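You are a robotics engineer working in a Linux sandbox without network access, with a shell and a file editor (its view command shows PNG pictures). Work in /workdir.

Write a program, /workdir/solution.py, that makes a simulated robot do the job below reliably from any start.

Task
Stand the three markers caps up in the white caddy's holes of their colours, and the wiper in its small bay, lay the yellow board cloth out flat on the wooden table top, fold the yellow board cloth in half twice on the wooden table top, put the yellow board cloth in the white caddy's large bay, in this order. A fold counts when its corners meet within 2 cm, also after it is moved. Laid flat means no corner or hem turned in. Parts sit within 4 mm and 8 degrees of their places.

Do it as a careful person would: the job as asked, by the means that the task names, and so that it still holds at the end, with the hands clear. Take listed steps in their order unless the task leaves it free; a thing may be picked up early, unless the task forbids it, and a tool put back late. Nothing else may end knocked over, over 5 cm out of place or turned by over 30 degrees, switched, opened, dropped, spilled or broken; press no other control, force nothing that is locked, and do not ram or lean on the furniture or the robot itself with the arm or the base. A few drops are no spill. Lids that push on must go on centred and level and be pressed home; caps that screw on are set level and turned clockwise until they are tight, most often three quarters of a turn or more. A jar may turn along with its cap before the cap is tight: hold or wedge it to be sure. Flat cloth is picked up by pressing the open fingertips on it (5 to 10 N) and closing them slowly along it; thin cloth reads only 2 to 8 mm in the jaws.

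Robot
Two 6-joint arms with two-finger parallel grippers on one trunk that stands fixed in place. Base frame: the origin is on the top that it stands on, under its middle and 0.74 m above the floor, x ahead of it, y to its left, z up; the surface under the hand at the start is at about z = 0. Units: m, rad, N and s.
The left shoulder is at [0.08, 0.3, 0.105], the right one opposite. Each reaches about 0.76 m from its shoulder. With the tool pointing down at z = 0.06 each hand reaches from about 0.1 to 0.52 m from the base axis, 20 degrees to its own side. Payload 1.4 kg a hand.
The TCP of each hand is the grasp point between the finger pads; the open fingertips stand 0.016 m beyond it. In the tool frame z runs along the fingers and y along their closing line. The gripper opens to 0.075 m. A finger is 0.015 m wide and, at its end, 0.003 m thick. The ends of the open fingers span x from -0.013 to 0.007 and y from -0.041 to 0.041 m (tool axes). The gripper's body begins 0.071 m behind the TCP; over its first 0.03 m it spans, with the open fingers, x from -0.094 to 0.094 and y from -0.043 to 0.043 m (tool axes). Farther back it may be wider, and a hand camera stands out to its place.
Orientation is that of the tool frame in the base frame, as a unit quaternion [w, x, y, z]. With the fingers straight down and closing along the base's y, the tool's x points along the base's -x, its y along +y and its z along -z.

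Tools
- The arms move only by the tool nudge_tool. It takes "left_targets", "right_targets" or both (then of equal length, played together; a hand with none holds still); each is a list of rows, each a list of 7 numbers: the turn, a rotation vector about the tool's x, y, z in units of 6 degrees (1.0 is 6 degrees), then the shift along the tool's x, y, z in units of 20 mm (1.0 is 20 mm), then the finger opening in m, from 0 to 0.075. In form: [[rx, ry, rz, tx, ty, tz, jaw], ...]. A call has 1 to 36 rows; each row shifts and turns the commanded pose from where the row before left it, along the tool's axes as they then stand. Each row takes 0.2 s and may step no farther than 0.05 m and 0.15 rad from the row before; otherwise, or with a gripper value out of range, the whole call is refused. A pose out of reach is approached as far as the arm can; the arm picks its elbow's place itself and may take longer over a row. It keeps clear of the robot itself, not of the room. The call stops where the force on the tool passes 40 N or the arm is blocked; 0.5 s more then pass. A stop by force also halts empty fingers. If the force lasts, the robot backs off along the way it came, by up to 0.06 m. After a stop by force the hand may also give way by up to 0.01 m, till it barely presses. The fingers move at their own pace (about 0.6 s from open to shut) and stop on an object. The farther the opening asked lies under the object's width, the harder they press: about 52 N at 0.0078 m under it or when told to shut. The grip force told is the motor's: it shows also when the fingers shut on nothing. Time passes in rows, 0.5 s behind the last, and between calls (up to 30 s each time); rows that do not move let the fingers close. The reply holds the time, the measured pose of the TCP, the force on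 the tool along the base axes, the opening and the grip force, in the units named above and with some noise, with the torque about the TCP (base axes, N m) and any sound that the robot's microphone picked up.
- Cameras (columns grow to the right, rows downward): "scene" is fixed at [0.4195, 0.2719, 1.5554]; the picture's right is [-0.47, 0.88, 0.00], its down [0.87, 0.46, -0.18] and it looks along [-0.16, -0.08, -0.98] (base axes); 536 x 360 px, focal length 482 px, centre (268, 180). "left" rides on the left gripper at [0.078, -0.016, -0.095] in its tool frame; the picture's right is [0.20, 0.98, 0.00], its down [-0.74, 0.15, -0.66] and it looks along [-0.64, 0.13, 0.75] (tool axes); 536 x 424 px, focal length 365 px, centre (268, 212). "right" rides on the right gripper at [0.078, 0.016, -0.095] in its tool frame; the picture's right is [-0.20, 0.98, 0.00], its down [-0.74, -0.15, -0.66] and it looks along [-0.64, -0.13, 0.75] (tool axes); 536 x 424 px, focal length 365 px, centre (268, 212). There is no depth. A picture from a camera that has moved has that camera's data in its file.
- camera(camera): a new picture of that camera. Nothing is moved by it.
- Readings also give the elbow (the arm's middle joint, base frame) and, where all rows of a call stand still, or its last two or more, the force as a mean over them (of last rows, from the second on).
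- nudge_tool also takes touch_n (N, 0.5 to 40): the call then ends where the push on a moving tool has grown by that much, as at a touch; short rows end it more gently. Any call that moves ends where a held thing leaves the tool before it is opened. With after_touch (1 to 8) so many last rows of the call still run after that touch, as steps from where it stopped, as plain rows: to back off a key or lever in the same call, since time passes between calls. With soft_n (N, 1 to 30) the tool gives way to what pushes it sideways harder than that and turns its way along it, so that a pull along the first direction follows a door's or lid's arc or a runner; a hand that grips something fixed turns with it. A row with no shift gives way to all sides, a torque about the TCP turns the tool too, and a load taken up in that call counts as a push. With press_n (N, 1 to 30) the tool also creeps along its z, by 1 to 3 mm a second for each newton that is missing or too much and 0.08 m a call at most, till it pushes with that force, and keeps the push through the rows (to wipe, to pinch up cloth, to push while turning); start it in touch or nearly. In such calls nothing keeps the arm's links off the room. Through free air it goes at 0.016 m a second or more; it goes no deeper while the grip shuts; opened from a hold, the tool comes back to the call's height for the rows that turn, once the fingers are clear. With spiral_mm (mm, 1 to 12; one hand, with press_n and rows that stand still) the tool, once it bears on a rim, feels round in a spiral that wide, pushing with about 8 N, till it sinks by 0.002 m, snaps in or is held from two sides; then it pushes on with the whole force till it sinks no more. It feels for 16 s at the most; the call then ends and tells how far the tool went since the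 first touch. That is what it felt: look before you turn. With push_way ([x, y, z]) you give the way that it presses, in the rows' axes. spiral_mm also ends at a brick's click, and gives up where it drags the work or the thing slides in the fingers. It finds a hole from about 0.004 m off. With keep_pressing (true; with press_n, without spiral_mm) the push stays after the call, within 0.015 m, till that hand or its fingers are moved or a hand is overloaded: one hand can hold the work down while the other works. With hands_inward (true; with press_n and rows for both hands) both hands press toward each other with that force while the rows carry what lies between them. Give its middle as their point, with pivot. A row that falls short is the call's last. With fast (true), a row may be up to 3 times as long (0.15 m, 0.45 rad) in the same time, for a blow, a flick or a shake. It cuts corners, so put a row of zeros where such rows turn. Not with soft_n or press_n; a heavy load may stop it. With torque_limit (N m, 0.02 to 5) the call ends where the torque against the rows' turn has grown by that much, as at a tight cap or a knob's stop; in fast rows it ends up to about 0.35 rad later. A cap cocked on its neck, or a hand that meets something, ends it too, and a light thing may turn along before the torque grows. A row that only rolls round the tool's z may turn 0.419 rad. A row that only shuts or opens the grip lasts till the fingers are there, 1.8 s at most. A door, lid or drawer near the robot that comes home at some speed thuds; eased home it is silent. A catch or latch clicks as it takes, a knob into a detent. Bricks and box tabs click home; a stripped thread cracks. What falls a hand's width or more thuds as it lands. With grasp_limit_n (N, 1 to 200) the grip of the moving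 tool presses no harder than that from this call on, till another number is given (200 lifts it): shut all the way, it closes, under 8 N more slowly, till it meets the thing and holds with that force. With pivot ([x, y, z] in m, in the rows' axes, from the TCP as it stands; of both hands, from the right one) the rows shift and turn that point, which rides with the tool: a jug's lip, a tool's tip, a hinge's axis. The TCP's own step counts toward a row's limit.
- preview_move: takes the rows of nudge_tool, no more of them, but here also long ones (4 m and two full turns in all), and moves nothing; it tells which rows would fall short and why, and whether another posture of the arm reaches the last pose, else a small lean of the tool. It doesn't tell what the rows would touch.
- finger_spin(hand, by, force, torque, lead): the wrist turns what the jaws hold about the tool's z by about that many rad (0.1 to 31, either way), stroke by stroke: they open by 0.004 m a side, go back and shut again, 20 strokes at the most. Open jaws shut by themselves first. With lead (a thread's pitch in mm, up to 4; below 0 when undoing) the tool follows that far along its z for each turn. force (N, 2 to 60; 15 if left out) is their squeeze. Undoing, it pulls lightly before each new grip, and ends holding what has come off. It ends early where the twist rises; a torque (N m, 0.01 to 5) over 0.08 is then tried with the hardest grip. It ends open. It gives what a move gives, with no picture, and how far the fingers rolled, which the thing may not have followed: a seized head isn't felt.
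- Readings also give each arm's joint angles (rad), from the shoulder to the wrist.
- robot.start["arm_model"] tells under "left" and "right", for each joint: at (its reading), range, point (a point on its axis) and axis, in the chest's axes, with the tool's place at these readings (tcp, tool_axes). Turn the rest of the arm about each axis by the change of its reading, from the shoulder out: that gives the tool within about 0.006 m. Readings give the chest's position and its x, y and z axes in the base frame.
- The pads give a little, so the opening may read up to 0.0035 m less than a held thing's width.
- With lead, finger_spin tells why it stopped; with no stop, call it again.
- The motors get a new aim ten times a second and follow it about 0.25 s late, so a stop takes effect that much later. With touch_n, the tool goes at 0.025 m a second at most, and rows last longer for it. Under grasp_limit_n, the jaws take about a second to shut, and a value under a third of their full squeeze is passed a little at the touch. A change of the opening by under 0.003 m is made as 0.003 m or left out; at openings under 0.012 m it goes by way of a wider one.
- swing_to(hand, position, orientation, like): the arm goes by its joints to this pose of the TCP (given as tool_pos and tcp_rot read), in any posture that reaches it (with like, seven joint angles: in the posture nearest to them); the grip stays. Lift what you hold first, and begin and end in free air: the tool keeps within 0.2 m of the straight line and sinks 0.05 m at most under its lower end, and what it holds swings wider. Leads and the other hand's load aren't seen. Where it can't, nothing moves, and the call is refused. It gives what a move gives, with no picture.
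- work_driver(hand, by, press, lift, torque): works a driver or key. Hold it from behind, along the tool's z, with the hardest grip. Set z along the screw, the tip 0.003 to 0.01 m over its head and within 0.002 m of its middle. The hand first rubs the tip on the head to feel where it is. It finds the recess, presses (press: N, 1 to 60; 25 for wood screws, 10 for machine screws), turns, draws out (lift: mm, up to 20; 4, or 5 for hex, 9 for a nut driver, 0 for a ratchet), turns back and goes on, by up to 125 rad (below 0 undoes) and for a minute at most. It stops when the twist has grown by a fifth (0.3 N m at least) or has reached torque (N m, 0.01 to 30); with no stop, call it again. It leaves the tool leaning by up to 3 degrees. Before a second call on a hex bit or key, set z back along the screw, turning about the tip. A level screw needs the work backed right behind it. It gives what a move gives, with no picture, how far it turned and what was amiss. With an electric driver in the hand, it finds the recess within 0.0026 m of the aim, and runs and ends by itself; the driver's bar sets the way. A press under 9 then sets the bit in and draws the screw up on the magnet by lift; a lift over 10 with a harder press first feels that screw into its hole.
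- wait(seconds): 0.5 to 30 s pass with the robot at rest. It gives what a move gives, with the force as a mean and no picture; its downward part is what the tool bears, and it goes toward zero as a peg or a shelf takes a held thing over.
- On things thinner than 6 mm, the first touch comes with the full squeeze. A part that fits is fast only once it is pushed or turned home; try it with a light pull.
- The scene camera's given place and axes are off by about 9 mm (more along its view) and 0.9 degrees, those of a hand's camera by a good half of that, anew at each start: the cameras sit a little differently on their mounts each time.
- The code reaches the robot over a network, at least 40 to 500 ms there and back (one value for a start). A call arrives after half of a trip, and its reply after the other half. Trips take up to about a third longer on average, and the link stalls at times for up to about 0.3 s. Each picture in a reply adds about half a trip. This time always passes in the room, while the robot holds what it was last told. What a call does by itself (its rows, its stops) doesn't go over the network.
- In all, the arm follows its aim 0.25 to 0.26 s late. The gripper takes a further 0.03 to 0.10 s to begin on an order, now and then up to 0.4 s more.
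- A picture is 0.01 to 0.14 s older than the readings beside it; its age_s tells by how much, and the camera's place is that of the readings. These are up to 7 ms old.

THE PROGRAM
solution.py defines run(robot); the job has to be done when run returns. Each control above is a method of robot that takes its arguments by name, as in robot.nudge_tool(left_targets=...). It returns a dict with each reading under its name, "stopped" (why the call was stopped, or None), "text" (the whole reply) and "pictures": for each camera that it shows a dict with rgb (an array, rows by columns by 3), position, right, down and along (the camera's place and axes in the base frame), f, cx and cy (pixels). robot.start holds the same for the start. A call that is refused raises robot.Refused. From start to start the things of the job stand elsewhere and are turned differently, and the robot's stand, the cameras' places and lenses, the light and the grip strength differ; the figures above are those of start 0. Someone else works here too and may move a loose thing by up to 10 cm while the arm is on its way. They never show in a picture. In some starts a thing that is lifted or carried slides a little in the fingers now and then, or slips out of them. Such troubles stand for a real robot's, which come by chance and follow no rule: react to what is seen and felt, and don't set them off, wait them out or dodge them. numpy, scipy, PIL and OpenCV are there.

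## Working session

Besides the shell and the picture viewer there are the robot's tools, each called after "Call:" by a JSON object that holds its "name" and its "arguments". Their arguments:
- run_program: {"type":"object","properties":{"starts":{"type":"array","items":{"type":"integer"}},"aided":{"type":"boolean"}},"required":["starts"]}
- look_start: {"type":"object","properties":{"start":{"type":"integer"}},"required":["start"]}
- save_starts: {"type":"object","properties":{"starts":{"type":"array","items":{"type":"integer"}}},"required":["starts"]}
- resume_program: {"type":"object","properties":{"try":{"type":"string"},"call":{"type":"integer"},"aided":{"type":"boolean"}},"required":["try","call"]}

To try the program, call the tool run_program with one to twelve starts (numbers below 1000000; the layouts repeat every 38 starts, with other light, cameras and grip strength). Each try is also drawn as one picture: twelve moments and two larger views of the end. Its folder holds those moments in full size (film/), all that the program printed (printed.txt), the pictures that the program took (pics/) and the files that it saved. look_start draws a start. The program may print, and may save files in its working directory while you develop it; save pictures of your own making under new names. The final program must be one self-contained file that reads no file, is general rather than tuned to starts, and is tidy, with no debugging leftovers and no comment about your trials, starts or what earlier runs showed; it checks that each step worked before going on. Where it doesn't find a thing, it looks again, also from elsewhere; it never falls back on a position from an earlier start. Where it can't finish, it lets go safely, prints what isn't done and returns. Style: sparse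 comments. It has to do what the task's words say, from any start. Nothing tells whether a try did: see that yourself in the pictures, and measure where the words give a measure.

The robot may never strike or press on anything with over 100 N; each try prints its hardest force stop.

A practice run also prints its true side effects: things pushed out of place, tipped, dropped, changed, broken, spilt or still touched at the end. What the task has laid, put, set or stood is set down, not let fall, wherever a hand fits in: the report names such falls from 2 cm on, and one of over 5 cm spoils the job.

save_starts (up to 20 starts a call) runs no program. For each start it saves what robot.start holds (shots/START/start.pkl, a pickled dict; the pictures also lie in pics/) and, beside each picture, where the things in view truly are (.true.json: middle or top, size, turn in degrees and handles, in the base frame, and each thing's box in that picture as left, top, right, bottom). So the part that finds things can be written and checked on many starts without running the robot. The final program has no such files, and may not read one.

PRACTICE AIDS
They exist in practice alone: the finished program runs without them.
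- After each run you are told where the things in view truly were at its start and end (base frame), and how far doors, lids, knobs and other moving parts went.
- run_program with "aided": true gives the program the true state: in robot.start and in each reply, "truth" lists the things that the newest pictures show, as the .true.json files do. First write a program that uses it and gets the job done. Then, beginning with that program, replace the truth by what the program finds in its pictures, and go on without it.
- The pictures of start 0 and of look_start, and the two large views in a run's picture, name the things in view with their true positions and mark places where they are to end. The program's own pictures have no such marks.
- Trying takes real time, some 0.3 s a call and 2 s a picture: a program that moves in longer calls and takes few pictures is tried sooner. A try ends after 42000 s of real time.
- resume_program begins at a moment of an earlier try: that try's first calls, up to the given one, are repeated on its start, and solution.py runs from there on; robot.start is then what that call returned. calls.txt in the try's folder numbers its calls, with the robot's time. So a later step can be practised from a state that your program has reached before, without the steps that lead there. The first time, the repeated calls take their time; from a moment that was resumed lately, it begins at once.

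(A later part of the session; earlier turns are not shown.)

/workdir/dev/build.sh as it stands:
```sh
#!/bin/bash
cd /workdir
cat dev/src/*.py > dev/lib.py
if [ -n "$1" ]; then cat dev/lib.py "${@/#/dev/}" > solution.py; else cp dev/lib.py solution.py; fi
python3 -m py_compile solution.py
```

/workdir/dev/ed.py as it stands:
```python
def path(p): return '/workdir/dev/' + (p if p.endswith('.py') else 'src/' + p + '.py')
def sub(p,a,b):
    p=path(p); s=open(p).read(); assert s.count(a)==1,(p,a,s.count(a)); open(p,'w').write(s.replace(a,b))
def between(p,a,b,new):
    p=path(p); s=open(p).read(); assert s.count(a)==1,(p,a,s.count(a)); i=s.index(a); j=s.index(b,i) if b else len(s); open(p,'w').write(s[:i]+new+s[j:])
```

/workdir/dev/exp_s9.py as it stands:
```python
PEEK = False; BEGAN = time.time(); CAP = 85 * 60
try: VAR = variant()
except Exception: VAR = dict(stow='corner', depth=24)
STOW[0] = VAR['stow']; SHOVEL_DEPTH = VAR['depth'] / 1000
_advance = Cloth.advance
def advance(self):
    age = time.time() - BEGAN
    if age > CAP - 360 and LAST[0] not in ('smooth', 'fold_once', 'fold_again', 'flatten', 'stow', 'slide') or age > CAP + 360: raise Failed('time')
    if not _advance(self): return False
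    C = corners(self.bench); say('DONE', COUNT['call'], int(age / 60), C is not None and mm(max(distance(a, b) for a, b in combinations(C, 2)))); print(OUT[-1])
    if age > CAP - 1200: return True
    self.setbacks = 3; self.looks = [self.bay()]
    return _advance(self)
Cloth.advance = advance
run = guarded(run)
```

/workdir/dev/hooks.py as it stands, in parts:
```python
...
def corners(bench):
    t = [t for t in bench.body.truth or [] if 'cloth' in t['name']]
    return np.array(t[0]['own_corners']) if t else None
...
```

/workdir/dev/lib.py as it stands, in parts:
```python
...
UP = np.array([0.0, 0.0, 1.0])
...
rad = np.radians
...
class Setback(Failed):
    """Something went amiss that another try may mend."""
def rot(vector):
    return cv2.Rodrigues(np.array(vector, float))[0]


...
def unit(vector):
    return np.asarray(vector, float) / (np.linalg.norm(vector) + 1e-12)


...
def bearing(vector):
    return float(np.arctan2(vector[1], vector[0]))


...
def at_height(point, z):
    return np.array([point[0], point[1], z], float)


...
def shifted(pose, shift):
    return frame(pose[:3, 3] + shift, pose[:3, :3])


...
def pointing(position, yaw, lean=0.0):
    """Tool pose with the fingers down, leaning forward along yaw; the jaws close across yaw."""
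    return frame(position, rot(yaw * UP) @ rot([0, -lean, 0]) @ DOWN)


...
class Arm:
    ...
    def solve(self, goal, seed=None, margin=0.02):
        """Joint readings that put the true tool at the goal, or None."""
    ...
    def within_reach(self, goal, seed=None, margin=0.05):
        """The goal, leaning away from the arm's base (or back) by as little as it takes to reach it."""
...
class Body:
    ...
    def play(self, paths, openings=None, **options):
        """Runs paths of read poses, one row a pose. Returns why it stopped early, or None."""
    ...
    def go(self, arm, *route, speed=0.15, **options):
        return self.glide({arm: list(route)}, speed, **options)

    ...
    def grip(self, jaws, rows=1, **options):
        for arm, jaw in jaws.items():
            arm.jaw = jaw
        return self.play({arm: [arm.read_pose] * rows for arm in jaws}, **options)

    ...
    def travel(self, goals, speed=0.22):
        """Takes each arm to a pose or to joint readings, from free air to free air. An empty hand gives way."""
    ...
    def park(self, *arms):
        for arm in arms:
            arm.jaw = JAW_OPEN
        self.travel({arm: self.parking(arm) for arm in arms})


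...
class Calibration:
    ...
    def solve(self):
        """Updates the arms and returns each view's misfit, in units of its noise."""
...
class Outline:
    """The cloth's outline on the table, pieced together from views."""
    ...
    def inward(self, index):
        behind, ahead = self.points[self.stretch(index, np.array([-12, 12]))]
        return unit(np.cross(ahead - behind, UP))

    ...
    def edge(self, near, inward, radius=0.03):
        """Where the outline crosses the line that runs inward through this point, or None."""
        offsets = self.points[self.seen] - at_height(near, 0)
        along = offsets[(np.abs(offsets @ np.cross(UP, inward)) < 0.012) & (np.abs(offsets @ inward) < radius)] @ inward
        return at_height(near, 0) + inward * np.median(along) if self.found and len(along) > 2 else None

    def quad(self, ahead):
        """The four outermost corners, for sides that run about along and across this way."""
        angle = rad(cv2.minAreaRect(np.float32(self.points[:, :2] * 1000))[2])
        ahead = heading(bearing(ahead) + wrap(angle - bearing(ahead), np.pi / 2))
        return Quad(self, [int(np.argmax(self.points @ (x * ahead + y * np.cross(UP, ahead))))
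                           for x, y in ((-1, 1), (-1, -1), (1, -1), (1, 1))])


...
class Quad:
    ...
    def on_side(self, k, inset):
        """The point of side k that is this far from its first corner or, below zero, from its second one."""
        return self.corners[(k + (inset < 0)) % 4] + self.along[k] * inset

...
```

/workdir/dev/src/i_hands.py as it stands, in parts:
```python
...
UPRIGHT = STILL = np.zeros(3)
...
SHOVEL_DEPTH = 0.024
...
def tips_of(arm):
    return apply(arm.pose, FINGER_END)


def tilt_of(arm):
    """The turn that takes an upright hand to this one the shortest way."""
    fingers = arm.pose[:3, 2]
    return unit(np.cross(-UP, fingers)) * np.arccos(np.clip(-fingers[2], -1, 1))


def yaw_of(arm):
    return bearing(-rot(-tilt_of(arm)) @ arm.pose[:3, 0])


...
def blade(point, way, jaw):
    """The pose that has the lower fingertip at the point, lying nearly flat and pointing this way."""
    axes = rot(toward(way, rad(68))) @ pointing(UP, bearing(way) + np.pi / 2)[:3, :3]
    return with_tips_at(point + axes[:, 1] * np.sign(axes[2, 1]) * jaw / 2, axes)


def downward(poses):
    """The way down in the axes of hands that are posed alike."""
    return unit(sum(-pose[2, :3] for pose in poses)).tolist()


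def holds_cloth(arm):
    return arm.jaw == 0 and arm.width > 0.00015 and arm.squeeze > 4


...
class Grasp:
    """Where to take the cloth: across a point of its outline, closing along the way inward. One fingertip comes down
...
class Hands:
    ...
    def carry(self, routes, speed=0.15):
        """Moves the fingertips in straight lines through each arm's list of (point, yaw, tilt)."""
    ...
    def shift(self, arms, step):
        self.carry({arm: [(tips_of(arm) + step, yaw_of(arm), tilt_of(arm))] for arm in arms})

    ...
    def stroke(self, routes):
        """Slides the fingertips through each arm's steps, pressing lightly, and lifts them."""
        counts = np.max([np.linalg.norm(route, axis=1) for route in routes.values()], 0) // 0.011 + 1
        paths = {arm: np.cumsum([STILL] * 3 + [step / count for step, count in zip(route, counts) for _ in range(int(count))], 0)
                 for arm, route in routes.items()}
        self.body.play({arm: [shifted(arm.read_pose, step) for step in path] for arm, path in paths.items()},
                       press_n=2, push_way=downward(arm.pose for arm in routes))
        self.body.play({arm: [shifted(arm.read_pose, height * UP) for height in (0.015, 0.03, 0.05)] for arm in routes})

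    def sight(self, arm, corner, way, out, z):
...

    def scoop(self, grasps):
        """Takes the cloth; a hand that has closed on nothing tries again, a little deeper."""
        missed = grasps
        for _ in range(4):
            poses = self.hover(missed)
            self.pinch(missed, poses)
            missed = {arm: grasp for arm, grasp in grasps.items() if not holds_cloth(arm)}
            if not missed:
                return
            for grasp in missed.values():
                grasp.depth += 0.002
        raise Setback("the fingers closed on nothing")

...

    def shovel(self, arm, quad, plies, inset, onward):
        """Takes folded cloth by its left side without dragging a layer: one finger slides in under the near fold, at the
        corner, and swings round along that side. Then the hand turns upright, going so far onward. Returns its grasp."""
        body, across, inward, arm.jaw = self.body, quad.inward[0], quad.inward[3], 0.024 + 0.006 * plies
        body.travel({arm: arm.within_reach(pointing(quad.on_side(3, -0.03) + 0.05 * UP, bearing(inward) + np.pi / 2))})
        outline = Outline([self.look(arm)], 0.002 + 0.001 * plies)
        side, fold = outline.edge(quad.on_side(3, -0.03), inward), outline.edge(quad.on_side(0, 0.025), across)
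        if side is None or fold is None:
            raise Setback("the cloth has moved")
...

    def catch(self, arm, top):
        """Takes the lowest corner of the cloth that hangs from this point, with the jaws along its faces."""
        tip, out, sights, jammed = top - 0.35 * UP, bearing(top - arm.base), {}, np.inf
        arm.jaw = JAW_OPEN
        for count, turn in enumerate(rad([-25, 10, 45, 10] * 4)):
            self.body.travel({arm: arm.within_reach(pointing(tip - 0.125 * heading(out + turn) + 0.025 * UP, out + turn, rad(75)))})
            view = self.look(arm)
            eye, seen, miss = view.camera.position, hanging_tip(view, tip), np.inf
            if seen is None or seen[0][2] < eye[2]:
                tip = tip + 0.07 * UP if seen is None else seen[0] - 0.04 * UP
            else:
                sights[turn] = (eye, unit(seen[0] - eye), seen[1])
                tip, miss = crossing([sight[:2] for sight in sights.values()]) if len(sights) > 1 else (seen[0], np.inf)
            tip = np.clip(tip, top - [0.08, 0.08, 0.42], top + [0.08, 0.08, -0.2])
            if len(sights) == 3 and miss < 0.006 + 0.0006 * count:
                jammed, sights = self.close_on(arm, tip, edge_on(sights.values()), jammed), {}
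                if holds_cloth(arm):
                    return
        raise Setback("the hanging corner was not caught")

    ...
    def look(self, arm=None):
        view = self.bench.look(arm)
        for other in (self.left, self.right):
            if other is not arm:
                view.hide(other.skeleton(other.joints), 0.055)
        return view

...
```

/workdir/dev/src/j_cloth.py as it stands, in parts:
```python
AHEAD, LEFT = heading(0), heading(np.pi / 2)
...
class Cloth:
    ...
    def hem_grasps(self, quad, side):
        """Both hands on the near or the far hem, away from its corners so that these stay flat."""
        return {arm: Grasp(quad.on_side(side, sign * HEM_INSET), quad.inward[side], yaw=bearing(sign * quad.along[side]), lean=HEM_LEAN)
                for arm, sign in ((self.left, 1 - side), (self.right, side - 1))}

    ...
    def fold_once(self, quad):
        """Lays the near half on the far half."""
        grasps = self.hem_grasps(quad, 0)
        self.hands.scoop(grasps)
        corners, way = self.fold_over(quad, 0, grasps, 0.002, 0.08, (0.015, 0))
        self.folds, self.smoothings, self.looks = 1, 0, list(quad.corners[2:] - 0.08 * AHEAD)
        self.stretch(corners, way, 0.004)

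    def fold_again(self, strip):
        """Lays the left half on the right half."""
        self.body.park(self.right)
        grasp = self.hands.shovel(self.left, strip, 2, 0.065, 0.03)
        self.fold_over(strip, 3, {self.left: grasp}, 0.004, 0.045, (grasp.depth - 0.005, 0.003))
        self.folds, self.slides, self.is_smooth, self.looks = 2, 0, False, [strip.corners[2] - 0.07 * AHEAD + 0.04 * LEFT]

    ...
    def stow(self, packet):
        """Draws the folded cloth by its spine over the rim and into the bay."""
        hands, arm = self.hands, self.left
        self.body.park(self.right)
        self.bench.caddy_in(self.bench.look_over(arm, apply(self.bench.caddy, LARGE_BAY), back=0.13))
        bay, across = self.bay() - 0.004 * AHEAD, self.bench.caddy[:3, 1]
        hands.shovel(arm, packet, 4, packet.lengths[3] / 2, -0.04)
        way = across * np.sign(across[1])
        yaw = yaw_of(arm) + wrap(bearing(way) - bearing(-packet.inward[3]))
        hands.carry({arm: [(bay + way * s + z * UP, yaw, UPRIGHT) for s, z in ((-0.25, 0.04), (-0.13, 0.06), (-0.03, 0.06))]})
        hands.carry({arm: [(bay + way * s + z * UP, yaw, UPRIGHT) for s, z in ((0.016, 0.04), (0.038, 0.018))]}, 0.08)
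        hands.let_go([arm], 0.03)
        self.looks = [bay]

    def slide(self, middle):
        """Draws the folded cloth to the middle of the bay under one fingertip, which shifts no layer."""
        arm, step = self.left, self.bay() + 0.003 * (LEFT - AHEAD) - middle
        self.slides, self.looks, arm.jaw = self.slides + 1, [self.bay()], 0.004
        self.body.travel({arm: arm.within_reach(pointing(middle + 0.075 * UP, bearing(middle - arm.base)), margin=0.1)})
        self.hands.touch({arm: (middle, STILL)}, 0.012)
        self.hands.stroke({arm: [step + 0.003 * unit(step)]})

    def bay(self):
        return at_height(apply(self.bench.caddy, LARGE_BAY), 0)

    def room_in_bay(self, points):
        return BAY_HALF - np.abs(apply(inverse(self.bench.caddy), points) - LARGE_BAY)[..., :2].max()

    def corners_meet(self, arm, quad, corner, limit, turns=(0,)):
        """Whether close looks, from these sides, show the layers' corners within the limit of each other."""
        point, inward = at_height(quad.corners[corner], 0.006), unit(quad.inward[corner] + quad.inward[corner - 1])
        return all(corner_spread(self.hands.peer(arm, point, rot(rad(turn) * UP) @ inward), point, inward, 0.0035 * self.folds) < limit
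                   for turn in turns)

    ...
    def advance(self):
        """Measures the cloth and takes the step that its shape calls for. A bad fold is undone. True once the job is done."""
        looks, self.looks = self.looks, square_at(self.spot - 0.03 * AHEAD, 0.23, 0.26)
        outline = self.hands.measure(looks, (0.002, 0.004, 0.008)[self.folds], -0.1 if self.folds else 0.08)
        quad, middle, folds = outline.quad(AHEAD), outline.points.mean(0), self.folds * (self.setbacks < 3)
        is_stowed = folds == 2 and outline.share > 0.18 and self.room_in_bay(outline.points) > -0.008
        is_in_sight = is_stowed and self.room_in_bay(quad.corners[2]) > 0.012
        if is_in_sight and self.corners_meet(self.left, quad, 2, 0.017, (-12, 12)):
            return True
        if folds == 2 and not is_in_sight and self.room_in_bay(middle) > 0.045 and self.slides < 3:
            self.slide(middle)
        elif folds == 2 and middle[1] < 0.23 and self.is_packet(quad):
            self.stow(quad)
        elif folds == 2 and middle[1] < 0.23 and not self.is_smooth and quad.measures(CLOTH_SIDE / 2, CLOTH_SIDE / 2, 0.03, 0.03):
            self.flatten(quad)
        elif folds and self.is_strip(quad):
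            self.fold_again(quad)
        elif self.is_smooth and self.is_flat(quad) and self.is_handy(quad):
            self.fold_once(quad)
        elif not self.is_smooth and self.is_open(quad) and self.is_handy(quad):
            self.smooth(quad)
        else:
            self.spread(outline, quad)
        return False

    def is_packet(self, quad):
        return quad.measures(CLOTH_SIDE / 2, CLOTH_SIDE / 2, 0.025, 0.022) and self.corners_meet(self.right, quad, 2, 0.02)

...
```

```bash
cd /workdir; cp -r dev/src dev/src_084; cat > dev/e1.py <<'E'
import sys; sys.path.insert(0,'dev')
from ed import *
H,C='dev/src/i_hands.py','dev/src/j_cloth.py'
sub(H,'''        self.body.play({arm: [shifted(arm.read_pose, height * UP) for height in (0.015, 0.03, 0.05)] for arm in routes})
''','''        self.lift(routes)

    def pin(self, arm, point):
        """Holds the cloth down under the open fingertips."""
        arm.jaw = 0.05
        self.body.travel({arm: arm.within_reach(pointing(point + 0.06 * UP, bearing(point - arm.base)), margin=0.1)})
        self.carry({arm: [(at_height(point, 0.003), yaw_of(arm), tilt_of(arm))]}, 0.08)
        self.body.grip({arm: arm.jaw}, 4, press_n=2, push_way=downward([arm.pose]))

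    def lift(self, arms):
        self.body.play({arm: [shifted(arm.read_pose, height * UP) for height in (0.015, 0.03, 0.05)] for arm in arms})
''')
sub(H,'''    def scoop(self, grasps):
        """Takes the cloth; a hand that has closed on nothing tries again, a little deeper."""
        missed = grasps
        for _ in range(4):''','''    def scoop(self, grasps, tries=4):
        """Takes the cloth; a hand that has closed on nothing tries again, a little deeper."""
        missed = grasps
        for _ in range(tries):''')
between(H,'    def shovel(self','    def catch(self','''    def shovel(self, arm, quad, plies, inset, onward, pinning=None):
        """Takes folded cloth by its left side without dragging a layer: one finger slides in under the near fold, at the
        corner, and swings round along that side. Then a pinning hand leaves, and this one turns upright, going so far
        onward. Returns its grasp."""
        body, across, inward, arm.jaw = self.body, quad.inward[0], quad.inward[3], 0.024 + 0.006 * plies
        body.travel({arm: arm.within_reach(pointing(quad.on_side(3, -0.03) + 0.05 * UP, bearing(inward) + np.pi / 2))})
        outline = Outline([self.look(arm)], 0.002 + 0.001 * plies)
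        side, fold = outline.edge(quad.on_side(3, -0.03), inward), outline.edge(quad.on_side(0, 0.025), across)
        if side is None or fold is None:
            raise Setback("the cloth has moved")
        corner = fold + inward * ((side - fold) @ inward)
        held = side + quad.along[3] * (inset - (side - quad.corners[3]) @ quad.along[3])
        for way in (rot(slant * UP) @ inward for slant in rad([45, 38, 31, 24])):
            start, under = (blade(corner + 0.0075 * np.cross(way, UP) + way * reach, way, arm.jaw) for reach in (-0.013, 0.035))
            if all(arm.solve(pose, margin=0.05) is not None for pose in (start, shifted(start, 0.03 * UP), under)):
                break
        for slant in rad([0, 4, 8, 12, 16]):
            end = blade(held + SHOVEL_DEPTH * inward, rot(slant * UP) @ inward, arm.jaw)
            if arm.solve(end) is not None:
                break
        try:
            body.go(arm, shifted(start, 0.03 * UP))
            body.go(arm, shifted(start, 0.002 * UP), speed=0.05)
            press = dict(press_n=2, push_way=downward([start]))
            body.grip({arm: arm.jaw}, 2, **press)
            body.go(arm, under, end, speed=0.026, **press)
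            body.play({arm: [shifted(arm.read_pose, -0.0012 * k * UP) for k in range(1, 5)]}, [0.75, 0.5, 0.25, 0])
            body.grip({arm: 0.0})
            if not holds_cloth(arm) or arm.width < 0.001 + 0.0004 * plies:
                body.grip({arm: 0.02})
                body.go(arm, shifted(arm.pose, -0.045 * inward), speed=0.08)
                raise Setback("the finger did not get under the cloth")
            return Grasp(held + quad.along[3] * ((tips_of(arm) - held) @ quad.along[3]), inward, (tips_of(arm) - held) @ inward)
        finally:
            if pinning:
                self.lift([pinning])
                self.shift([pinning], 0.09 * inward + 0.03 * UP)
            self.carry({arm: [(at_height(tips_of(arm) + share * onward * inward, z), yaw_of(arm), tilt)
                              for share, z, tilt in ((0.2, 0.035, 0.7 * tilt_of(arm)), (1, 0.042, UPRIGHT))]}, 0.13)

''')
sub(C,'''        grasps = self.hem_grasps(quad, 0)
        self.hands.scoop(grasps)
        corners, way''','''        grasps, self.is_smooth = self.hem_grasps(quad, 0), False
        self.hands.scoop(grasps, tries=1)
        corners, way''')
sub(C,'''        """Lays the near half on the far half."""''','''        """Lays the near half on the far half. A missed grasp rucks the hem, which then has to be smoothed anew."""''')
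sub(C,'''        self.body.park(self.right)
        grasp = self.hands.shovel(self.left, strip, 2, 0.065, 0.03)
''','''        self.hands.pin(self.right, strip.corners.mean(0) - 0.01 * LEFT)
        grasp = self.hands.shovel(self.left, strip, 2, 0.065, 0.03, self.right)
        self.body.park(self.right)
''')
sub(C,"self.bay() - 0.004 * AHEAD, self.bench","self.bay() - 0.011 * AHEAD, self.bench")
sub(C,"(0.038, 0.018)","(0.034, 0.018)")
sub(C,"self.bay() + 0.003 * (LEFT - AHEAD) - middle","self.bay() + 0.007 * (LEFT - AHEAD) - middle")
sub(C,"[step + 0.003 * unit(step)]","[step + 0.006 * unit(step)]")
sub(C,"is_in_sight = is_stowed and self.room_in_bay(quad.corners[2]) > 0.012","is_in_sight = is_stowed and (self.room_in_bay(quad.corners[2]) > 0.012 or self.slides >= 2)")
sub(C,"self.corners_meet(self.right, quad, 2, 0.02)","self.corners_meet(self.right, quad, 2, 0.018)")
E
cat dev/ed.py; python3 dev/e1.py && grep -n "def shovel\|def catch" dev/src/i_hands.py; grep -h "SPREAD fold_again\|SPREAD stow" runs/08[04]_start*/log.txt | awk '{print $2,$6,$8}' | sort -k1,1 -k2,2n | tr '\n' ';'
```

```text
def path(p): return '/workdir/dev/' + (p if p.endswith('.py') else 'src/' + p + '.py')
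def sub(p,a,b):
    p=path(p); s=open(p).read(); assert s.count(a)==1,(p,a,s.count(a)); open(p,'w').write(s.replace(a,b))
def between(p,a,b,new):
    p=path(p); s=open(p).read(); assert s.count(a)==1,(p,a,s.count(a)); i=s.index(a); j=s.index(b,i) if b else len(s); open(p,'w').write(s[:i]+new+s[j:])
fold_again 7.5 36.5;fold_again 8.3 15.1;fold_again 10.0 14.5;fold_again 10.1 10.2;fold_again 10.2 14.6;fold_again 10.3 14.5;fold_again 10.4 18.7;fold_again 11.1 14.5;fold_again 14.1 17.3;fold_again 15.7 16.2;fold_again 17.3 15.8;fold_again 17.5 23.4;fold_again 17.9 19.7;fold_again 18.3 19.7;fold_again 18.5 16.1;fold_again 18.5 18.2;fold_again 21.2 22.5;fold_again 21.4 28.8;fold_again 21.6 28.6;fold_again 21.9 17.7;fold_again 22.4 23.3;fold_again 22.5 23.6;fold_again 22.6 21.7;fold_again 22.8 28.2;fold_again 24.2 23.0;fold_again 25.0 23.0;fold_again 25.5 27.2;fold_again 27.3 23.2;fold_again 28.6 25.7;fold_again 30.0 21.0;fold_again 30.0 27.3;fold_again 30.2 30.6;fold_again 30.8 21.9;fold_again 32.2 24.9;fold_again 38.4 26.5;fold_again 50.6 31.4;stow 7.6 8.6;stow 7.8 14.0;stow 7.9 14.0;stow 9.0 14.5;stow 9.6 14.5;stow 9.8 14.7;stow 10.4 14.7;stow 10.7 8.6;stow 13.7 14.8;stow 14.0 14.8;stow 18.0 15.1;stow 20.3 14.5;stow 50.9 36.9;Traceback (most recent call last):
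  File "/workdir/dev/e1.py", line 4, in <module>
    sub(H,'''        self.body.play({arm: [shifted(arm.read_pose, height * UP) for height in (0.015, 0.03, 0.05)] for arm in routes})
    ~~~^^^^^^^^^^^^^^^^^^^^^^^^^^^^^^^^^^^^^^^^^^^^^^^^^^^^^^^^^^^^^^^^^^^^^^^^^^^^^^^^^^^^^^^^^^^^^^^^^^^^^^^^^^^^^^^^^^^^^^^^^^^^^^
    ''','''        self.lift(routes)
    ^^^^^^^^^^^^^^^^^^^^^^^^^^^^^^^^
    ...<9 lines>...
            self.body.play({arm: [shifted(arm.read_pose, height * UP) for height in (0.015, 0.03, 0.05)] for arm in arms})
            ^^^^^^^^^^^^^^^^^^^^^^^^^^^^^^^^^^^^^^^^^^^^^^^^^^^^^^^^^^^^^^^^^^^^^^^^^^^^^^^^^^^^^^^^^^^^^^^^^^^^^^^^^^^^^^
    ''')
    ^^^^
  File "/workdir/dev/ed.py", line 3, in sub
    p=path(p); s=open(p).read(); assert s.count(a)==1,(p,a,s.count(a)); open(p,'w').write(s.replace(a,b))
                 ~~~~^^^
FileNotFoundError: [Errno 2] No such file or directory: '/workdir/dev/dev/src/i_hands.py'
```

```bash
cd /workdir; sed -i "s#H,C='dev/src/i_hands.py','dev/src/j_cloth.py'#H,C='i_hands','j_cloth'#; s/quad, 2, 0.018)/quad, 2, 0.017)/" dev/e1.py; python3 dev/e1.py; grep -n "est 7.5 true 36.5" runs/08[04]_start*/log.txt; f=$(grep -l "est 7.5 true 36.5" runs/08[04]_start*/log.txt); grep -B42 -A3 "est 7.5 true 36.5" $f | cut -c1-200 | grep -v "^[0-9]* t"
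```

```text
runs/080_start116/log.txt:2038:  SPREAD fold_again r 1359 est 7.5 true 36.5 in 145
  TRUTH hover [[[521, -27, -7], [475, 260, 6], [478, 258, 9], [521, -25, 8]], 0.51, 0.015]
SCOOP {'kind': 'fold_again', 'arm': 'l', 'n': 1337, 'depth': 23, 'gap': 8, 'tilt': 4.7, 'io': 0.33, 'lean': 0, 'true_tilt': 4.3, 'true_gap': 9.0, 'z': 0.6, 'w': 2.3, 'held': True}
1339 camera scene
  TRUTH halfway [[[521, -15, -6], [483, 75, 45], [515, 46, 51], [520, -11, 10]], 0.29, 0.052]
  cover 0.00
1340 camera left
  sight [504, -37, 0] [-2, 12, 0]
  SIGHT l 1340 tips [448, 37, 42] corner [527, -20, 0] moved [0, 12, 0]
  TRUTH sight [[[521, -15, -6], [483, 75, 45], [514, 46, 51], [520, -11, 10]], 0.29, 0.052]
1342 camera left
  sight [504, -24, 0] False
  SIGHT l 1342 tips [456, -30, 16] corner [527, -20, 0] moved [0, 0, 0]
  TRUTH sight [[[523, -27, -7], [484, 7, 25], [522, -27, 34], [524, -24, -3]], 0.25, 0.034]
1354 camera left
1356 camera left
  TRUTH measured [[[523, -27, -11], [517, -28, 25], [530, -41, 2], [522, -24, -9]], 0.26, 0.025]
  share 0.25
  TRUTH RESULT fold_again [[[523, -27, -11], [517, -28, 25], [530, -41, 2], [522, -24, -9]], 0.26, 0.025]
  quad 0.25 [[356, 75], [390, -69], [533, -36], [512, 101]] [148, 148, 138, 158] dents [5, 6, 9, 3] blunts [5, 12, 1, 5] [3 0 4 0]
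1359 camera right
  CLOSEUP fold_again r 1359 -65 72 [533, -36, 6]
  TRUTH closeup [[[523, -27, -11], [517, -28, 25], [530, -41, 2], [522, -24, -9]], 0.26, 0.025]
  SPREAD fold_again r 1359 est 7.5 true 36.5 in 145
== stow call 1359 23:27:31
```

```bash
cd /workdir; dev/build.sh dbg.py dbgc.py hooks.py var_stow.py exp_s9.py; echo "stow='corner',depth=24" > dev/queue.txt; timeout 500 python3 dev/mock.py 2>&1 | tail -12 | cut -c1-200; cat dev/exp_r1.py
```

```text
spread 10.5
DONE 132 0 0
Traceback (most recent call last):
  File "/workdir/dev/mock.py", line 48, in <module>
    cloth=Cloth(bench); cloth.put_away(); print('ok',robot.clock)
                        ~~~~~~~~~~~~~~^^
  File "/workdir/solution.py", line 2258, in g
    try: r = f(self, *a, **k)
             ~^^^^^^^^^^^^^^^
  File "/workdir/solution.py", line 2095, in put_away
    raise Failed("the cloth could not be folded and put away")
solution.Failed: the cloth could not be folded and put away
PEEK = False
def experiment(robot):
    global SHOVEL_DEPTH
    V = dict(run='075_start102', call=315, folds=2, passes=3, force=None, stow='corner', depth=24); V.update(variant()); STOW[0] = V['stow']; SHOVEL_DEPTH = V['depth'] / 1000
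    cloth, args = resume(robot, V['run'], V['call']); cloth.folds = V['folds']; cloth.looks = [args[0].corners.mean(0)]
    if V['force'] == 'stow': Cloth.is_packet = lambda s, q: (s.corners_meet(s.right, q, 2, .02), True)[1]
    if V['force'] == 'undo': Cloth.is_packet = lambda s, q: False
    else: Cloth.spread = lambda *a: 1 / 0
    for k in range(V['passes']):
        try:
            if cloth.advance(): say('DONE'); break
            C = corners(cloth.bench); say('did', LAST[0], COUNT['call'])
        except Setback as e: say('setback', e); cloth.setbacks += 1; cloth.set_down()
def outer(robot):
    try: experiment(robot)
    finally: print(*OUT, sep='\n')
run = guarded(outer)
```

```bash
cd /workdir; dev/build.sh dbg.py dbgc.py hooks.py var_stow.py exp_r1.py; echo "run='080_start114',call=303,folds=1,passes=5,stow='corner',depth=24" > dev/queue.txt
```

```text
(no output)
```

Call:
{"name": "resume_program", "arguments": {"try": "080_start114", "call": 307, "aided": true}}

```text
start 114: the program ran to its end; ended at 629 s after 75 calls; force stops 0; side effects: none; picture: runs/085_start114/film.png
truly, at the start (base frame, m): red board marker middle [0.282, 0.277, 0.01], turned 80.0 degrees; green board marker middle [0.368, 0.357, 0.01], turned 111.0 degrees; blue board marker middle [0.403, 0.426, 0.01], turned 84.0 degrees; orange board wiper middle [0.375, 0.5, 0.015], turned 173.0 degrees; yellow board cloth middle [0.189, 0.436, 0.018], its own corners [[0.189, 0.353, 0.001], [0.083, 0.466, 0.002], [0.147, 0.486, 0.019], [0.291, 0.414, 0.001]], 29% lying open; wooden table top top [0.151, 0.035, 0.0], turned 90.0 degrees; white caddy's large bay top [0.36, 0.665, 0.005], turned 90.0 degrees; blue t-shirt middle [0.267, -0.162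, 0.025], its own corners (two of the hem, then the upper outer ends) [[0.353, -0.161, 0.002], [0.269, -0.129, 0.014], [0.29, -0.261, 0.001], [0.283, -0.088, 0.001]], the middle of its top edge [0.201, -0.249, 0.003], 19% lying open; folded blue t-shirt middle [0.315, -0.532, 0.031], turned 91.0 degrees; folded blue t-shirt middle [0.307, -0.537, 0.01], turned 89.0 degrees; white caddy middle [0.303, 0.665, 0.025], turned 90.0 degrees
truly, at the end (base frame, m): red board marker middle [0.173, 0.605, 0.072], turned 5.0 degrees; green board marker middle [0.173, 0.663, 0.072], turned 0.0 degrees; blue board marker middle [0.173, 0.723, 0.072], turned 5.0 degrees; orange board wiper middle [0.232, 0.665, 0.02], turned -90.0 degrees; yellow board cloth middle [0.359, 0.664, 0.009], its own corners [[0.428, 0.591, 0.009], [0.426, 0.591, 0.008], [0.424, 0.592, 0.006], [0.429, 0.594, 0.012]], 26% lying open; wooden table top top [0.151, 0.035, 0.0], turned 90.0 degrees; white caddy's large bay top [0.361, 0.665, 0.005], turned 90.0 degrees; blue t-shirt middle [0.267, -0.162, 0.025], its own corners (two of the hem, then the upper outer ends) [[0.353, -0.161, 0.002], [0.269, -0.129, 0.014], [0.29, -0.261, 0.001], [0.283, -0.088, 0.001]], the middle of its top edge [0.201, -0.249, 0.003], 19% lying open; white caddy middle [0.304, 0.665, 0.025], turned 90.0 degrees; folded blue t-shirt middle [0.315, -0.532, 0.031], turned 91.0 degrees; folded blue t-shirt middle [0.307, -0.537, 0.01], turned 89.0 degrees
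  SPREAD fold_once l 315 est 6.4 true 5.2 in -130
  SPREAD fold_once r 317 est 7.2 true 2.2 in 138
did fold_again 343
  SPREAD fold_again r 352 est 10.3 true 9.4 in 137
did stow 370
  SPREAD stow l 376 est 8.9 true 8.1 in 131
  SPREAD stow l 378 est 8.7 true 8.1 in 131
DONE
```

```bash
cd /workdir; sed -n '/== fold_again/,/== stow/p' runs/085_start114/log.txt | cut -c1-210
```

```text
== fold_again call 317 02:28:16
318 t523.8 l25 [201.2 443.5 139.5] w75.0 g0 f1 roll0.7   
319 t528.0 r18 [393.  101.8  63.2] w49.9 g0 f2 roll-0.5   
320 t529.5 r4 [391.2 101.2  20.4] w49.9 g0 f1 roll-0.4   
321 t531.0 r4 [391.4 101.5  18.8] w49.9 g0 f3 roll-0.4 {'press_n': 2, 'push_way': [0.28110709716057136, 0.007507496109366999, 0.9596470379395358]}  
  HOW 2 corner 0.024
322 t533.5 l9 [343.1 257.4  52.6] w36.1 g0 f1 roll-0.2   
323 camera left
  sight [341, 258, 0] [0, 1, 0]
  sight [312, 231, 0] [0, 0, 0]
324 t537.0 l12 [287.9 266.2  50.1] w36.1 g0 f-1 roll-52.8   
325 t538.4 l4 [293.2 269.   26.2] w36.1 g0 f0 roll-53.1   
326 t539.5 l2 [294.2 268.8  23.7] w35.9 g0 f2 roll-53.2 {'press_n': 2, 'push_way': [8.217649026001986e-17, 0.9271838514611177, 0.3746066011000448]}  
327 t545.4 l26 [385.9 243.1  24.8] w35.9 g0 f3 roll-53.5 {'press_n': 2, 'push_way': [8.217649026001986e-17, 0.9271838514611177, 0.3746066011000448]}  
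328 t546.9 l4 [392.1 246.   13.6] w2.5 g51 f0 roll-53.3   
329 camera left
  SHUT fold_again 329 [390, 231, 8] w2.5
  TRUTH shut [[[467, 260, 18], [473, -25, 2], [471, -25, 1], [466, 261, 14]], 0.5, 0.02]
330 t548.0 l1 [392.1 245.3  13.3] w2.5 g52 f-1 roll-53.3   
331 t549.3 r3 [391.4 101.2  65.6] w49.9 g0 f-1 roll-0.4   
332 t551.0 r5 [396.2  12.8  92.2] w49.9 g0 f1 roll-0.3   
333 t553.8 l10 [395.2 199.8  56.6] w2.5 g52 f-2 roll-0.4   
  SHOVEL w2.5
334 camera left
  PEEK fold_again shovelled [('l', 334, [392, 199, 41])]
  TRUTH shovelled [[[469, 203, 64], [473, -25, 2], [471, -25, 1], [469, 207, 63]], 0.43, 0.071]
335 t556.7 r10 [ 258.5 -283.4  140.9] w75.0 g0 f2 roll0.4   
336 t558.8 l7 [404.1  66.8  59.3] w2.5 g52 f-1 roll0.2   
337 camera left
  sight [452, -34, 0] [0, 2, 0]
  SIGHT l 337 tips [401, 67, 43] corner [472, -30, 0] moved [-3, 2, 0]
  TRUTH sight [[[476, 67, 64], [473, -25, 2], [471, -25, 1], [476, 70, 63]], 0.31, 0.073]
338 t560.8 l5 [405.4  -4.7  28.3] w2.5 g52 f0 roll0.4   
339 camera left
  sight [448, -32, 0] [0, -1, 0]
  SIGHT l 339 tips [402, -5, 12] corner [473, -31, 0] moved [0, -1, 0]
  TRUTH sight [[[473, -12, 31], [473, -25, 2], [471, -26, 1], [473, -9, 32]], 0.26, 0.041]
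340 t562.0 l1 [404.9  -8.7  27. ] w2.5 g52 f-0 roll0.2   
341 t563.0 l1 [405.3  -9.7  26.9] w12.4 g0 f1 roll0.1   
342 t564.4 l1 [405.4 -21.2  26.2] w39.6 g0 f-1 roll-0.2   
343 t565.7 l3 [405.7 -31.7  68.7] w39.6 g0 f-0 roll-2.9   
did fold_again 343
344 t568.3 l9 [375.3  25.  128.2] w75.0 g0 f3 roll-0.4   
345 camera left
346 t570.0 l3 [311.2  -3.9 127.5] w75.0 g0 f1 roll0.2   
347 camera left
348 t571.8 l4 [328.6 111.5 123.3] w75.0 g0 f1 roll0.3   
349 camera left
  TRUTH measured [[[477, -25, 3], [474, -27, 3], [471, -27, 1], [477, -23, 7]], 0.26, 0.022]
  share 0.25
  TRUTH RESULT fold_again [[[477, -25, 3], [474, -27, 3], [471, -27, 1], [477, -23, 7]], 0.26, 0.022]
  quad 0.25 [[322, 103], [330, -41], [480, -29], [479, 114]] [144, 150, 144, 158] dents [3, 3, 9, 6] blunts [5, 6, 11, 2] [0 1 4 3]
350 t575.4 l12 [200.7 440.8 139.9] w75.0 g0 f1 roll-0.1   
351 t580.5 r22 [496.  -45.3  64.9] w75.0 g0 f2 roll-0.9   
352 camera right
  CLOSEUP fold_again r 352 -46 58 [480, -29, 6]
  TRUTH closeup [[[477, -25, 3], [474, -27, 3], [471, -27, 1], [477, -23, 7]], 0.26, 0.022]
  SPREAD fold_again r 352 est 10.3 true 9.4 in 137
== stow call 352 02:31:49
```

```bash
cd /workdir; ls runs/084_start120 | head; sed -n 1,257p dev/src/g_parts.py
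```

```text
calls.txt
film
film.png
log.txt
pics
printed.txt
solution.py
stage1012.pkl
stage1019.pkl
stage1034.pkl


MARKER_GRIP, MARKER_LEAN, WIPER_LEAN = 0.097, rad(20), rad(14)
FEELING = np.array([(0, 0, 0), (-1.5, 1.5, 0), (0, -2, 0), (-1, 3.5, 0), (1.5, 0.5, 0), (-2.5, -1, 0)]) / 1000
SIDEWAYS = np.array([-0.7, 0.5, 1.5, 1.0, 0.4, 1.3])


def marker_grasp(marker, along=MARKER_GRIP, flip=0.0, lean=MARKER_LEAN):
    return marker @ pointing([along, 0, MARKER_RADIUS], np.pi + flip, lean)


def upright(foot, held, yaw):
    """The tool pose, pointing along yaw, that stands the held marker on this spot."""
    axes = pointing(foot, yaw + np.pi, MARKER_LEAN - np.pi / 2)[:3, :3]
    tilt = np.cross(axes @ held[:3, 0], UP)
    axes = rot(unit(tilt) * np.arcsin(np.linalg.norm(tilt))) @ axes
    return frame(foot - axes @ held[:3, 3], axes)


def wiper_grasp(wiper):
    return wiper @ pointing([-0.01, 0, 0.031], 0.0, WIPER_LEAN)


def above(pose, *heights):
    return [shifted(pose, height * UP) for height in heights]


class Parts:
    """Puts the markers and the wiper into the caddy with the left hand."""

    def __init__(self, bench):
        self.bench, self.body, self.arm = bench, bench.body, bench.left
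        self.taken_at, self.aims = None, cycle(FEELING)

    def lower(self, goal, force=6):
        """Goes to the goal unless something is in the way; tells how far above it the tool stopped."""
        self.body.go(self.arm, goal, speed=0.04, touch_n=force)
        return self.arm.position[2] - goal[2, 3]

    def take(self, grasp, width):
        self.body.settle(self.arm, shifted(grasp, 0.02 * UP), 0.002, 2)
        if self.lower(grasp) > 0.006:
            raise Setback("something is in the way")
        self.body.grip({self.arm: 0.0})
        self.taken_at = self.arm.pose
        if abs(self.arm.width - width) > 0.0045:
            raise Setback("the grip missed")

    def release(self, jaw):
        self.body.grip({self.arm: min(jaw, JAW_OPEN)})
        self.arm.load, self.taken_at = np.zeros((0, 3)), None

    def put_back(self):
        """Sets whatever is still held down where it came from."""
        arm = self.arm
        if self.taken_at is not None and arm.width > 0.008:
            with suppress(Setback):
                if distance(arm.position, self.taken_at[:3, 3]) > 0.02:
                    self.body.travel({arm: shifted(self.taken_at, 0.05 * UP)})
                    self.lower(self.taken_at)
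        self.release(max(arm.width + 0.018, 0.036))

    def repeat(self, name, move, is_done):
        for _ in range(10):
            try:
                move()
                if is_done():
                    return
            except Setback:
                self.put_back()
            self.bench.views = []
            self.bench.look()
        raise Failed(f"the {name} could not be put in its place")

    def find_marker(self, colour):
        bench = self.bench
        marker = bench.search(f"{colour} marker", lambda view: rough_marker(view, colour, bench.caddy), [colour])
        self.arm.jaw = JAW_OPEN
        view = bench.look_over(self.arm, apply(marker, [MARKER_LENGTH / 2, 0, 0]), back=0.06)
        return lying(partial(rough_marker, view, colour, bench.caddy), partial(fit_marker, view, colour))

    def take_marker(self, colour, marker, *how):
        """Returns the marker's pose in the hand."""
        arm = self.arm
        arm.jaw = 0.036
        self.body.go(arm, *above(marker_grasp(marker, *how), 0.07, 0.028))
        fit = fit_marker(self.bench.look(arm), colour, marker, NEARBY)
        if fit.share < 0.55:
            raise Setback("the marker has moved")
        self.take(marker_grasp(fit.pose, *how), 2 * MARKER_RADIUS)
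        held = inverse(arm.pose) @ fit.pose
        axis = unit(held[:3, 0] * [1, 0, 1])
        arm.load = held[None, :3, 3]
        return frame(held[:3, 3] * [1, 0, 1], np.c_[axis, [0, 1, 0], np.cross(axis, [0, 1, 0])])

    def free_places(self):
        """Poses on the bare table in which a marker is easy to take, the roomiest first."""
        self.bench.look()
        room = np.float32(ndimage.distance_transform_edt(top_view(self.bench.views[:2], ["wood"], 0.0)[0] > 0.5) * TABLE.step)
        axis = np.outer(np.linspace(0, MARKER_LENGTH, 8), [1, 0, 0])
        places = [flat_frame(*(self.arm.base + reach * heading(angle) + MARKER_GRIP * heading(angle + turn))[:2], angle + turn + np.pi, MARKER_RADIUS)
                  for turn in rad([0, 35, -35, 75, -75]) for angle in rad(np.arange(20, -61, -10)) for reach in (0.25, 0.29)]
        return sorted(places, key=lambda place: -min(sample(room, TABLE.to_cells(apply(place, axis))).min(), 0.04))

    def move_marker(self, colour, marker):
        """Lays a marker that lies awkwardly down again where it is easy to take."""
        arm, places = self.arm, self.free_places()
        for lean, along, flip in product(rad([0, 15, -15, 30]), (0.067, 0.04, 0.1, 0.02), (0, np.pi)):
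            if self.body.allows(arm, above(marker_grasp(marker, along, flip, lean), 0.07, 0.0)):
                goals = (marker_grasp(place, along, flip, lean) for place in places)
                goal = next((goal for goal in goals if arm.solve(shifted(goal, 0.05 * UP), margin=0.1) is not None), None)
                if goal is not None:
                    self.take_marker(colour, marker, along, flip, lean)
                    self.taken_at = goal
                    self.put_back()
                    self.bench.look_over(arm, goal[:3, 3])
                    return
        raise Setback("the marker cannot be reached")

    def pick_marker(self, colour):
        marker = self.find_marker(colour)
        if not self.body.allows(self.arm, above(marker_grasp(marker), 0.07, 0.0)):
            self.move_marker(colour, marker)
            marker = self.find_marker(colour)
        return self.take_marker(colour, marker)

    def hole_approach(self, hole, held):
        """The way to point, and the joint readings over the hole, that leave the wrist the most room."""
        arm, options = self.arm, []
        square = bearing(self.bench.caddy[:3, 0])
        seed = SIDEWAYS + np.eye(6)[0] * bearing(hole - arm.base) * arm.axes[0, 2]
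        for turn in rad(np.arange(-24, 49, 4)):
            ends = [arm.solve(upright(at_height(hole, z), held, square + turn), seed) for z in (0.11, 0.0, BLOCK_TOP + 0.025)]
            if all(joints is not None for joints in ends):
                room = min(np.minimum(ends - arm.limits[:, 0], arm.limits[:, 1] - ends).min(), 0.4)
                options.append((room - 0.4 * abs(turn), square + turn, ends[-1]))
        if not options:
            raise Setback("a hole is out of reach")
        return max(options, key=lambda option: option[0])[1:]

    def insert_marker(self, colour, held):
        bench, arm = self.bench, self.arm
        hole = HOLES[bench.hole_colours.index(colour)]
        yaw, joints = self.hole_approach(apply(bench.caddy, hole), held)
        self.body.travel({arm: joints})
        for _ in range(8):
            view = bench.look(arm)
            fit, caddy = held_marker(view, colour, held), bench.caddy_in(view)
            if arm.width < 0.012 or caddy is None:
                break
            held, mouth = fit.pose, apply(caddy, hole)
            arm.load = held[None, :3, 3]
            goal = upright(mouth + UP * 0.007, held, yaw)
            if self.body.miss(arm, goal) > 0.0017 or abs(arm.position[2] - goal[2, 3]) > 0.005:
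                self.body.settle(arm, goal)
            elif self.lower(shifted(goal, -UP * (BLOCK_TOP + 0.005)), 5) > 0.012:
                self.body.go(arm, shifted(goal, UP * 0.008), speed=0.06)
            else:
                self.release(0.046)
                self.body.posts.append(at_height(mouth, MARKER_LENGTH + BAY_FLOOR))
                self.body.go(arm, shifted(arm.pose, UP * 0.07))
                return
        raise Setback("the marker did not go in")

    def caddy_views(self, point):
        """Views of a point of the caddy: from where the hand is, then from two places before it."""
        yield self.bench.look(self.arm)
        self.arm.jaw = JAW_OPEN
        for turn in (0.0, -0.5):
            way = bearing(apply(self.bench.caddy, point) - self.arm.base) + turn
            yield self.bench.look_over(self.arm, apply(self.bench.caddy, point) - 0.13 * heading(way), way)

    def marker_stands(self, colour):
        foot = at_height(HOLES[self.bench.hole_colours.index(colour)], BAY_FLOOR)
        for view in self.caddy_views(foot):
            guess = self.bench.caddy @ frame(foot, rot([0, -np.pi / 2, 0]))
            fit = fit_marker(view, colour, guess, [0, 0.05, 0.05, 0.003, 0.005, 0.005])
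            if fit.count >= 20 and sample(view.likeness(colour), view.camera.project(apply(fit.pose, [[CAP_MIDDLE, 0, 0]]))) > 0.5:
                return True
        return False

    def stand_marker(self, colour):
        self.repeat(f"{colour} marker", lambda: self.insert_marker(colour, self.pick_marker(colour)), lambda: self.marker_stands(colour))

    def pick_wiper(self):
        """Returns the wiper's pose in the hand."""
        bench, arm = self.bench, self.arm
        wiper = bench.search("wiper", rough_wiper, ["orange"])
        arm.jaw = JAW_OPEN
        out = bearing(wiper[:3, 3] - arm.base)
        view = bench.look_over(arm, wiper[:3, 3], out + wrap(bearing(wiper[:3, 0]) - out, np.pi))
        wiper = lying(partial(rough_wiper, view), partial(fit_wiper, view))
        wiper = wiper @ flat_frame(0, 0, np.pi * (wiper[:3, 0] @ heading(out) < 0))
        arm.jaw = 0.057
        self.body.go(arm, shifted(wiper_grasp(wiper), 0.03 * UP))
        fit = fit_wiper(bench.look(arm), wiper, NEARBY)
        if fit.share < 0.55:
            raise Setback("the wiper has moved")
        self.take(wiper_grasp(fit.pose), 2 * WIPER_HALF[1] - 0.002)
        held = inverse(arm.pose) @ fit.pose
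        arm.load = apply(held, [[-WIPER_HALF[0], 0, 0], [WIPER_HALF[0], 0, 0]])
        return frame(held[:3, 3] * [1, 0, 1], pointing(UP, 0, WIPER_LEAN)[:3, :3].T)

    def seat_wiper(self, held):
        bench, arm, caddy = self.bench, self.arm, self.bench.caddy
        out = bearing(apply(caddy, SMALL_BAY) - arm.base) - bearing(caddy[:3, 0])
        seat, aim = flat_frame(*SMALL_BAY[:2], np.sign(wrap(out)) * np.pi / 2, BAY_FLOOR), next(self.aims)

        def over(height, aside=0.0):
            return caddy @ shifted(seat, aim + [aside, 0, height]) @ inverse(held)

        self.body.go(arm, arm.within_reach(shifted(arm.pose, 0.06 * UP), arm.joints), arm.within_reach(over(0.05, 0.06)))
        self.body.go(arm, over(0.032, 0.006), speed=0.1)
        for attempt in range(16):
            view = bench.look(arm)
            if arm.width < 0.03:
                break
            held = fit_wiper(view, held, [0.01, 0.08, 0.01, 0.008, 0.002, 0.004], view.tool_camera).pose
            seen = bench.caddy_in(view)
            caddy = caddy if seen is None else seen
            goal = over(0.017)
            if self.body.miss(arm, goal) > (0.0016, 0.0026)[attempt % 3 == 2] or abs(arm.position[2] - goal[2, 3]) > 0.005:
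                self.body.settle(arm, goal, 0.0013, 2)
            elif self.lower(over(-0.003)) > 0.008:
                aim = next(self.aims)
                self.body.go(arm, over(0.025), speed=0.06)
            else:
                self.release(arm.width + 0.009)
                self.press_home(over(WIPER_TOP - apply(inverse(held), FINGERTIP)[2]))
                self.body.go(arm, arm.within_reach(over(0.04, 0.05)))
                return
        raise Setback("the wiper did not go in")

    def press_home(self, touch):
        """Feels for the wiper's back with the fingertips, and rubs it to and fro if it stands proud."""
        arm = self.arm
        self.body.go(arm, shifted(touch, 0.016 * UP), speed=0.05)
        self.body.grip({arm: 0.024})
        if self.lower(shifted(touch, -0.002 * UP), 5) > 0.006:
            self.body.play({arm: [arm.read_pose @ frame([0, 0.005 * k, 0], np.eye(3)) for k in (1, 2, 1, 0, -1, -2, -1, 0)]}, press_n=4)
        is_proud = arm.position[2] - touch[2, 3] > 0.004
        self.body.go(arm, shifted(arm.pose, 0.03 * UP), speed=0.08)
        if is_proud:
            raise Setback("the wiper stands proud")

    def wiper_sits(self):
        for view in self.caddy_views(SMALL_BAY):
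            caddy = self.bench.caddy_in(view)
            if caddy is not None:
                seat = caddy @ flat_frame(*SMALL_BAY[:2], np.pi / 2, BAY_FLOOR)
                fit = fit_wiper(view, seat, [0.05, 0.05, 0.05, 0.004, 0.004, 0.004])
                if fit.count >= 20 and distance(fit.pose[:3, 3], seat[:3, 3]) < 0.007:
                    return True
        return False

    def stow_wiper(self):
        self.repeat("wiper", lambda: self.seat_wiper(self.pick_wiper()), self.wiper_sits)
```

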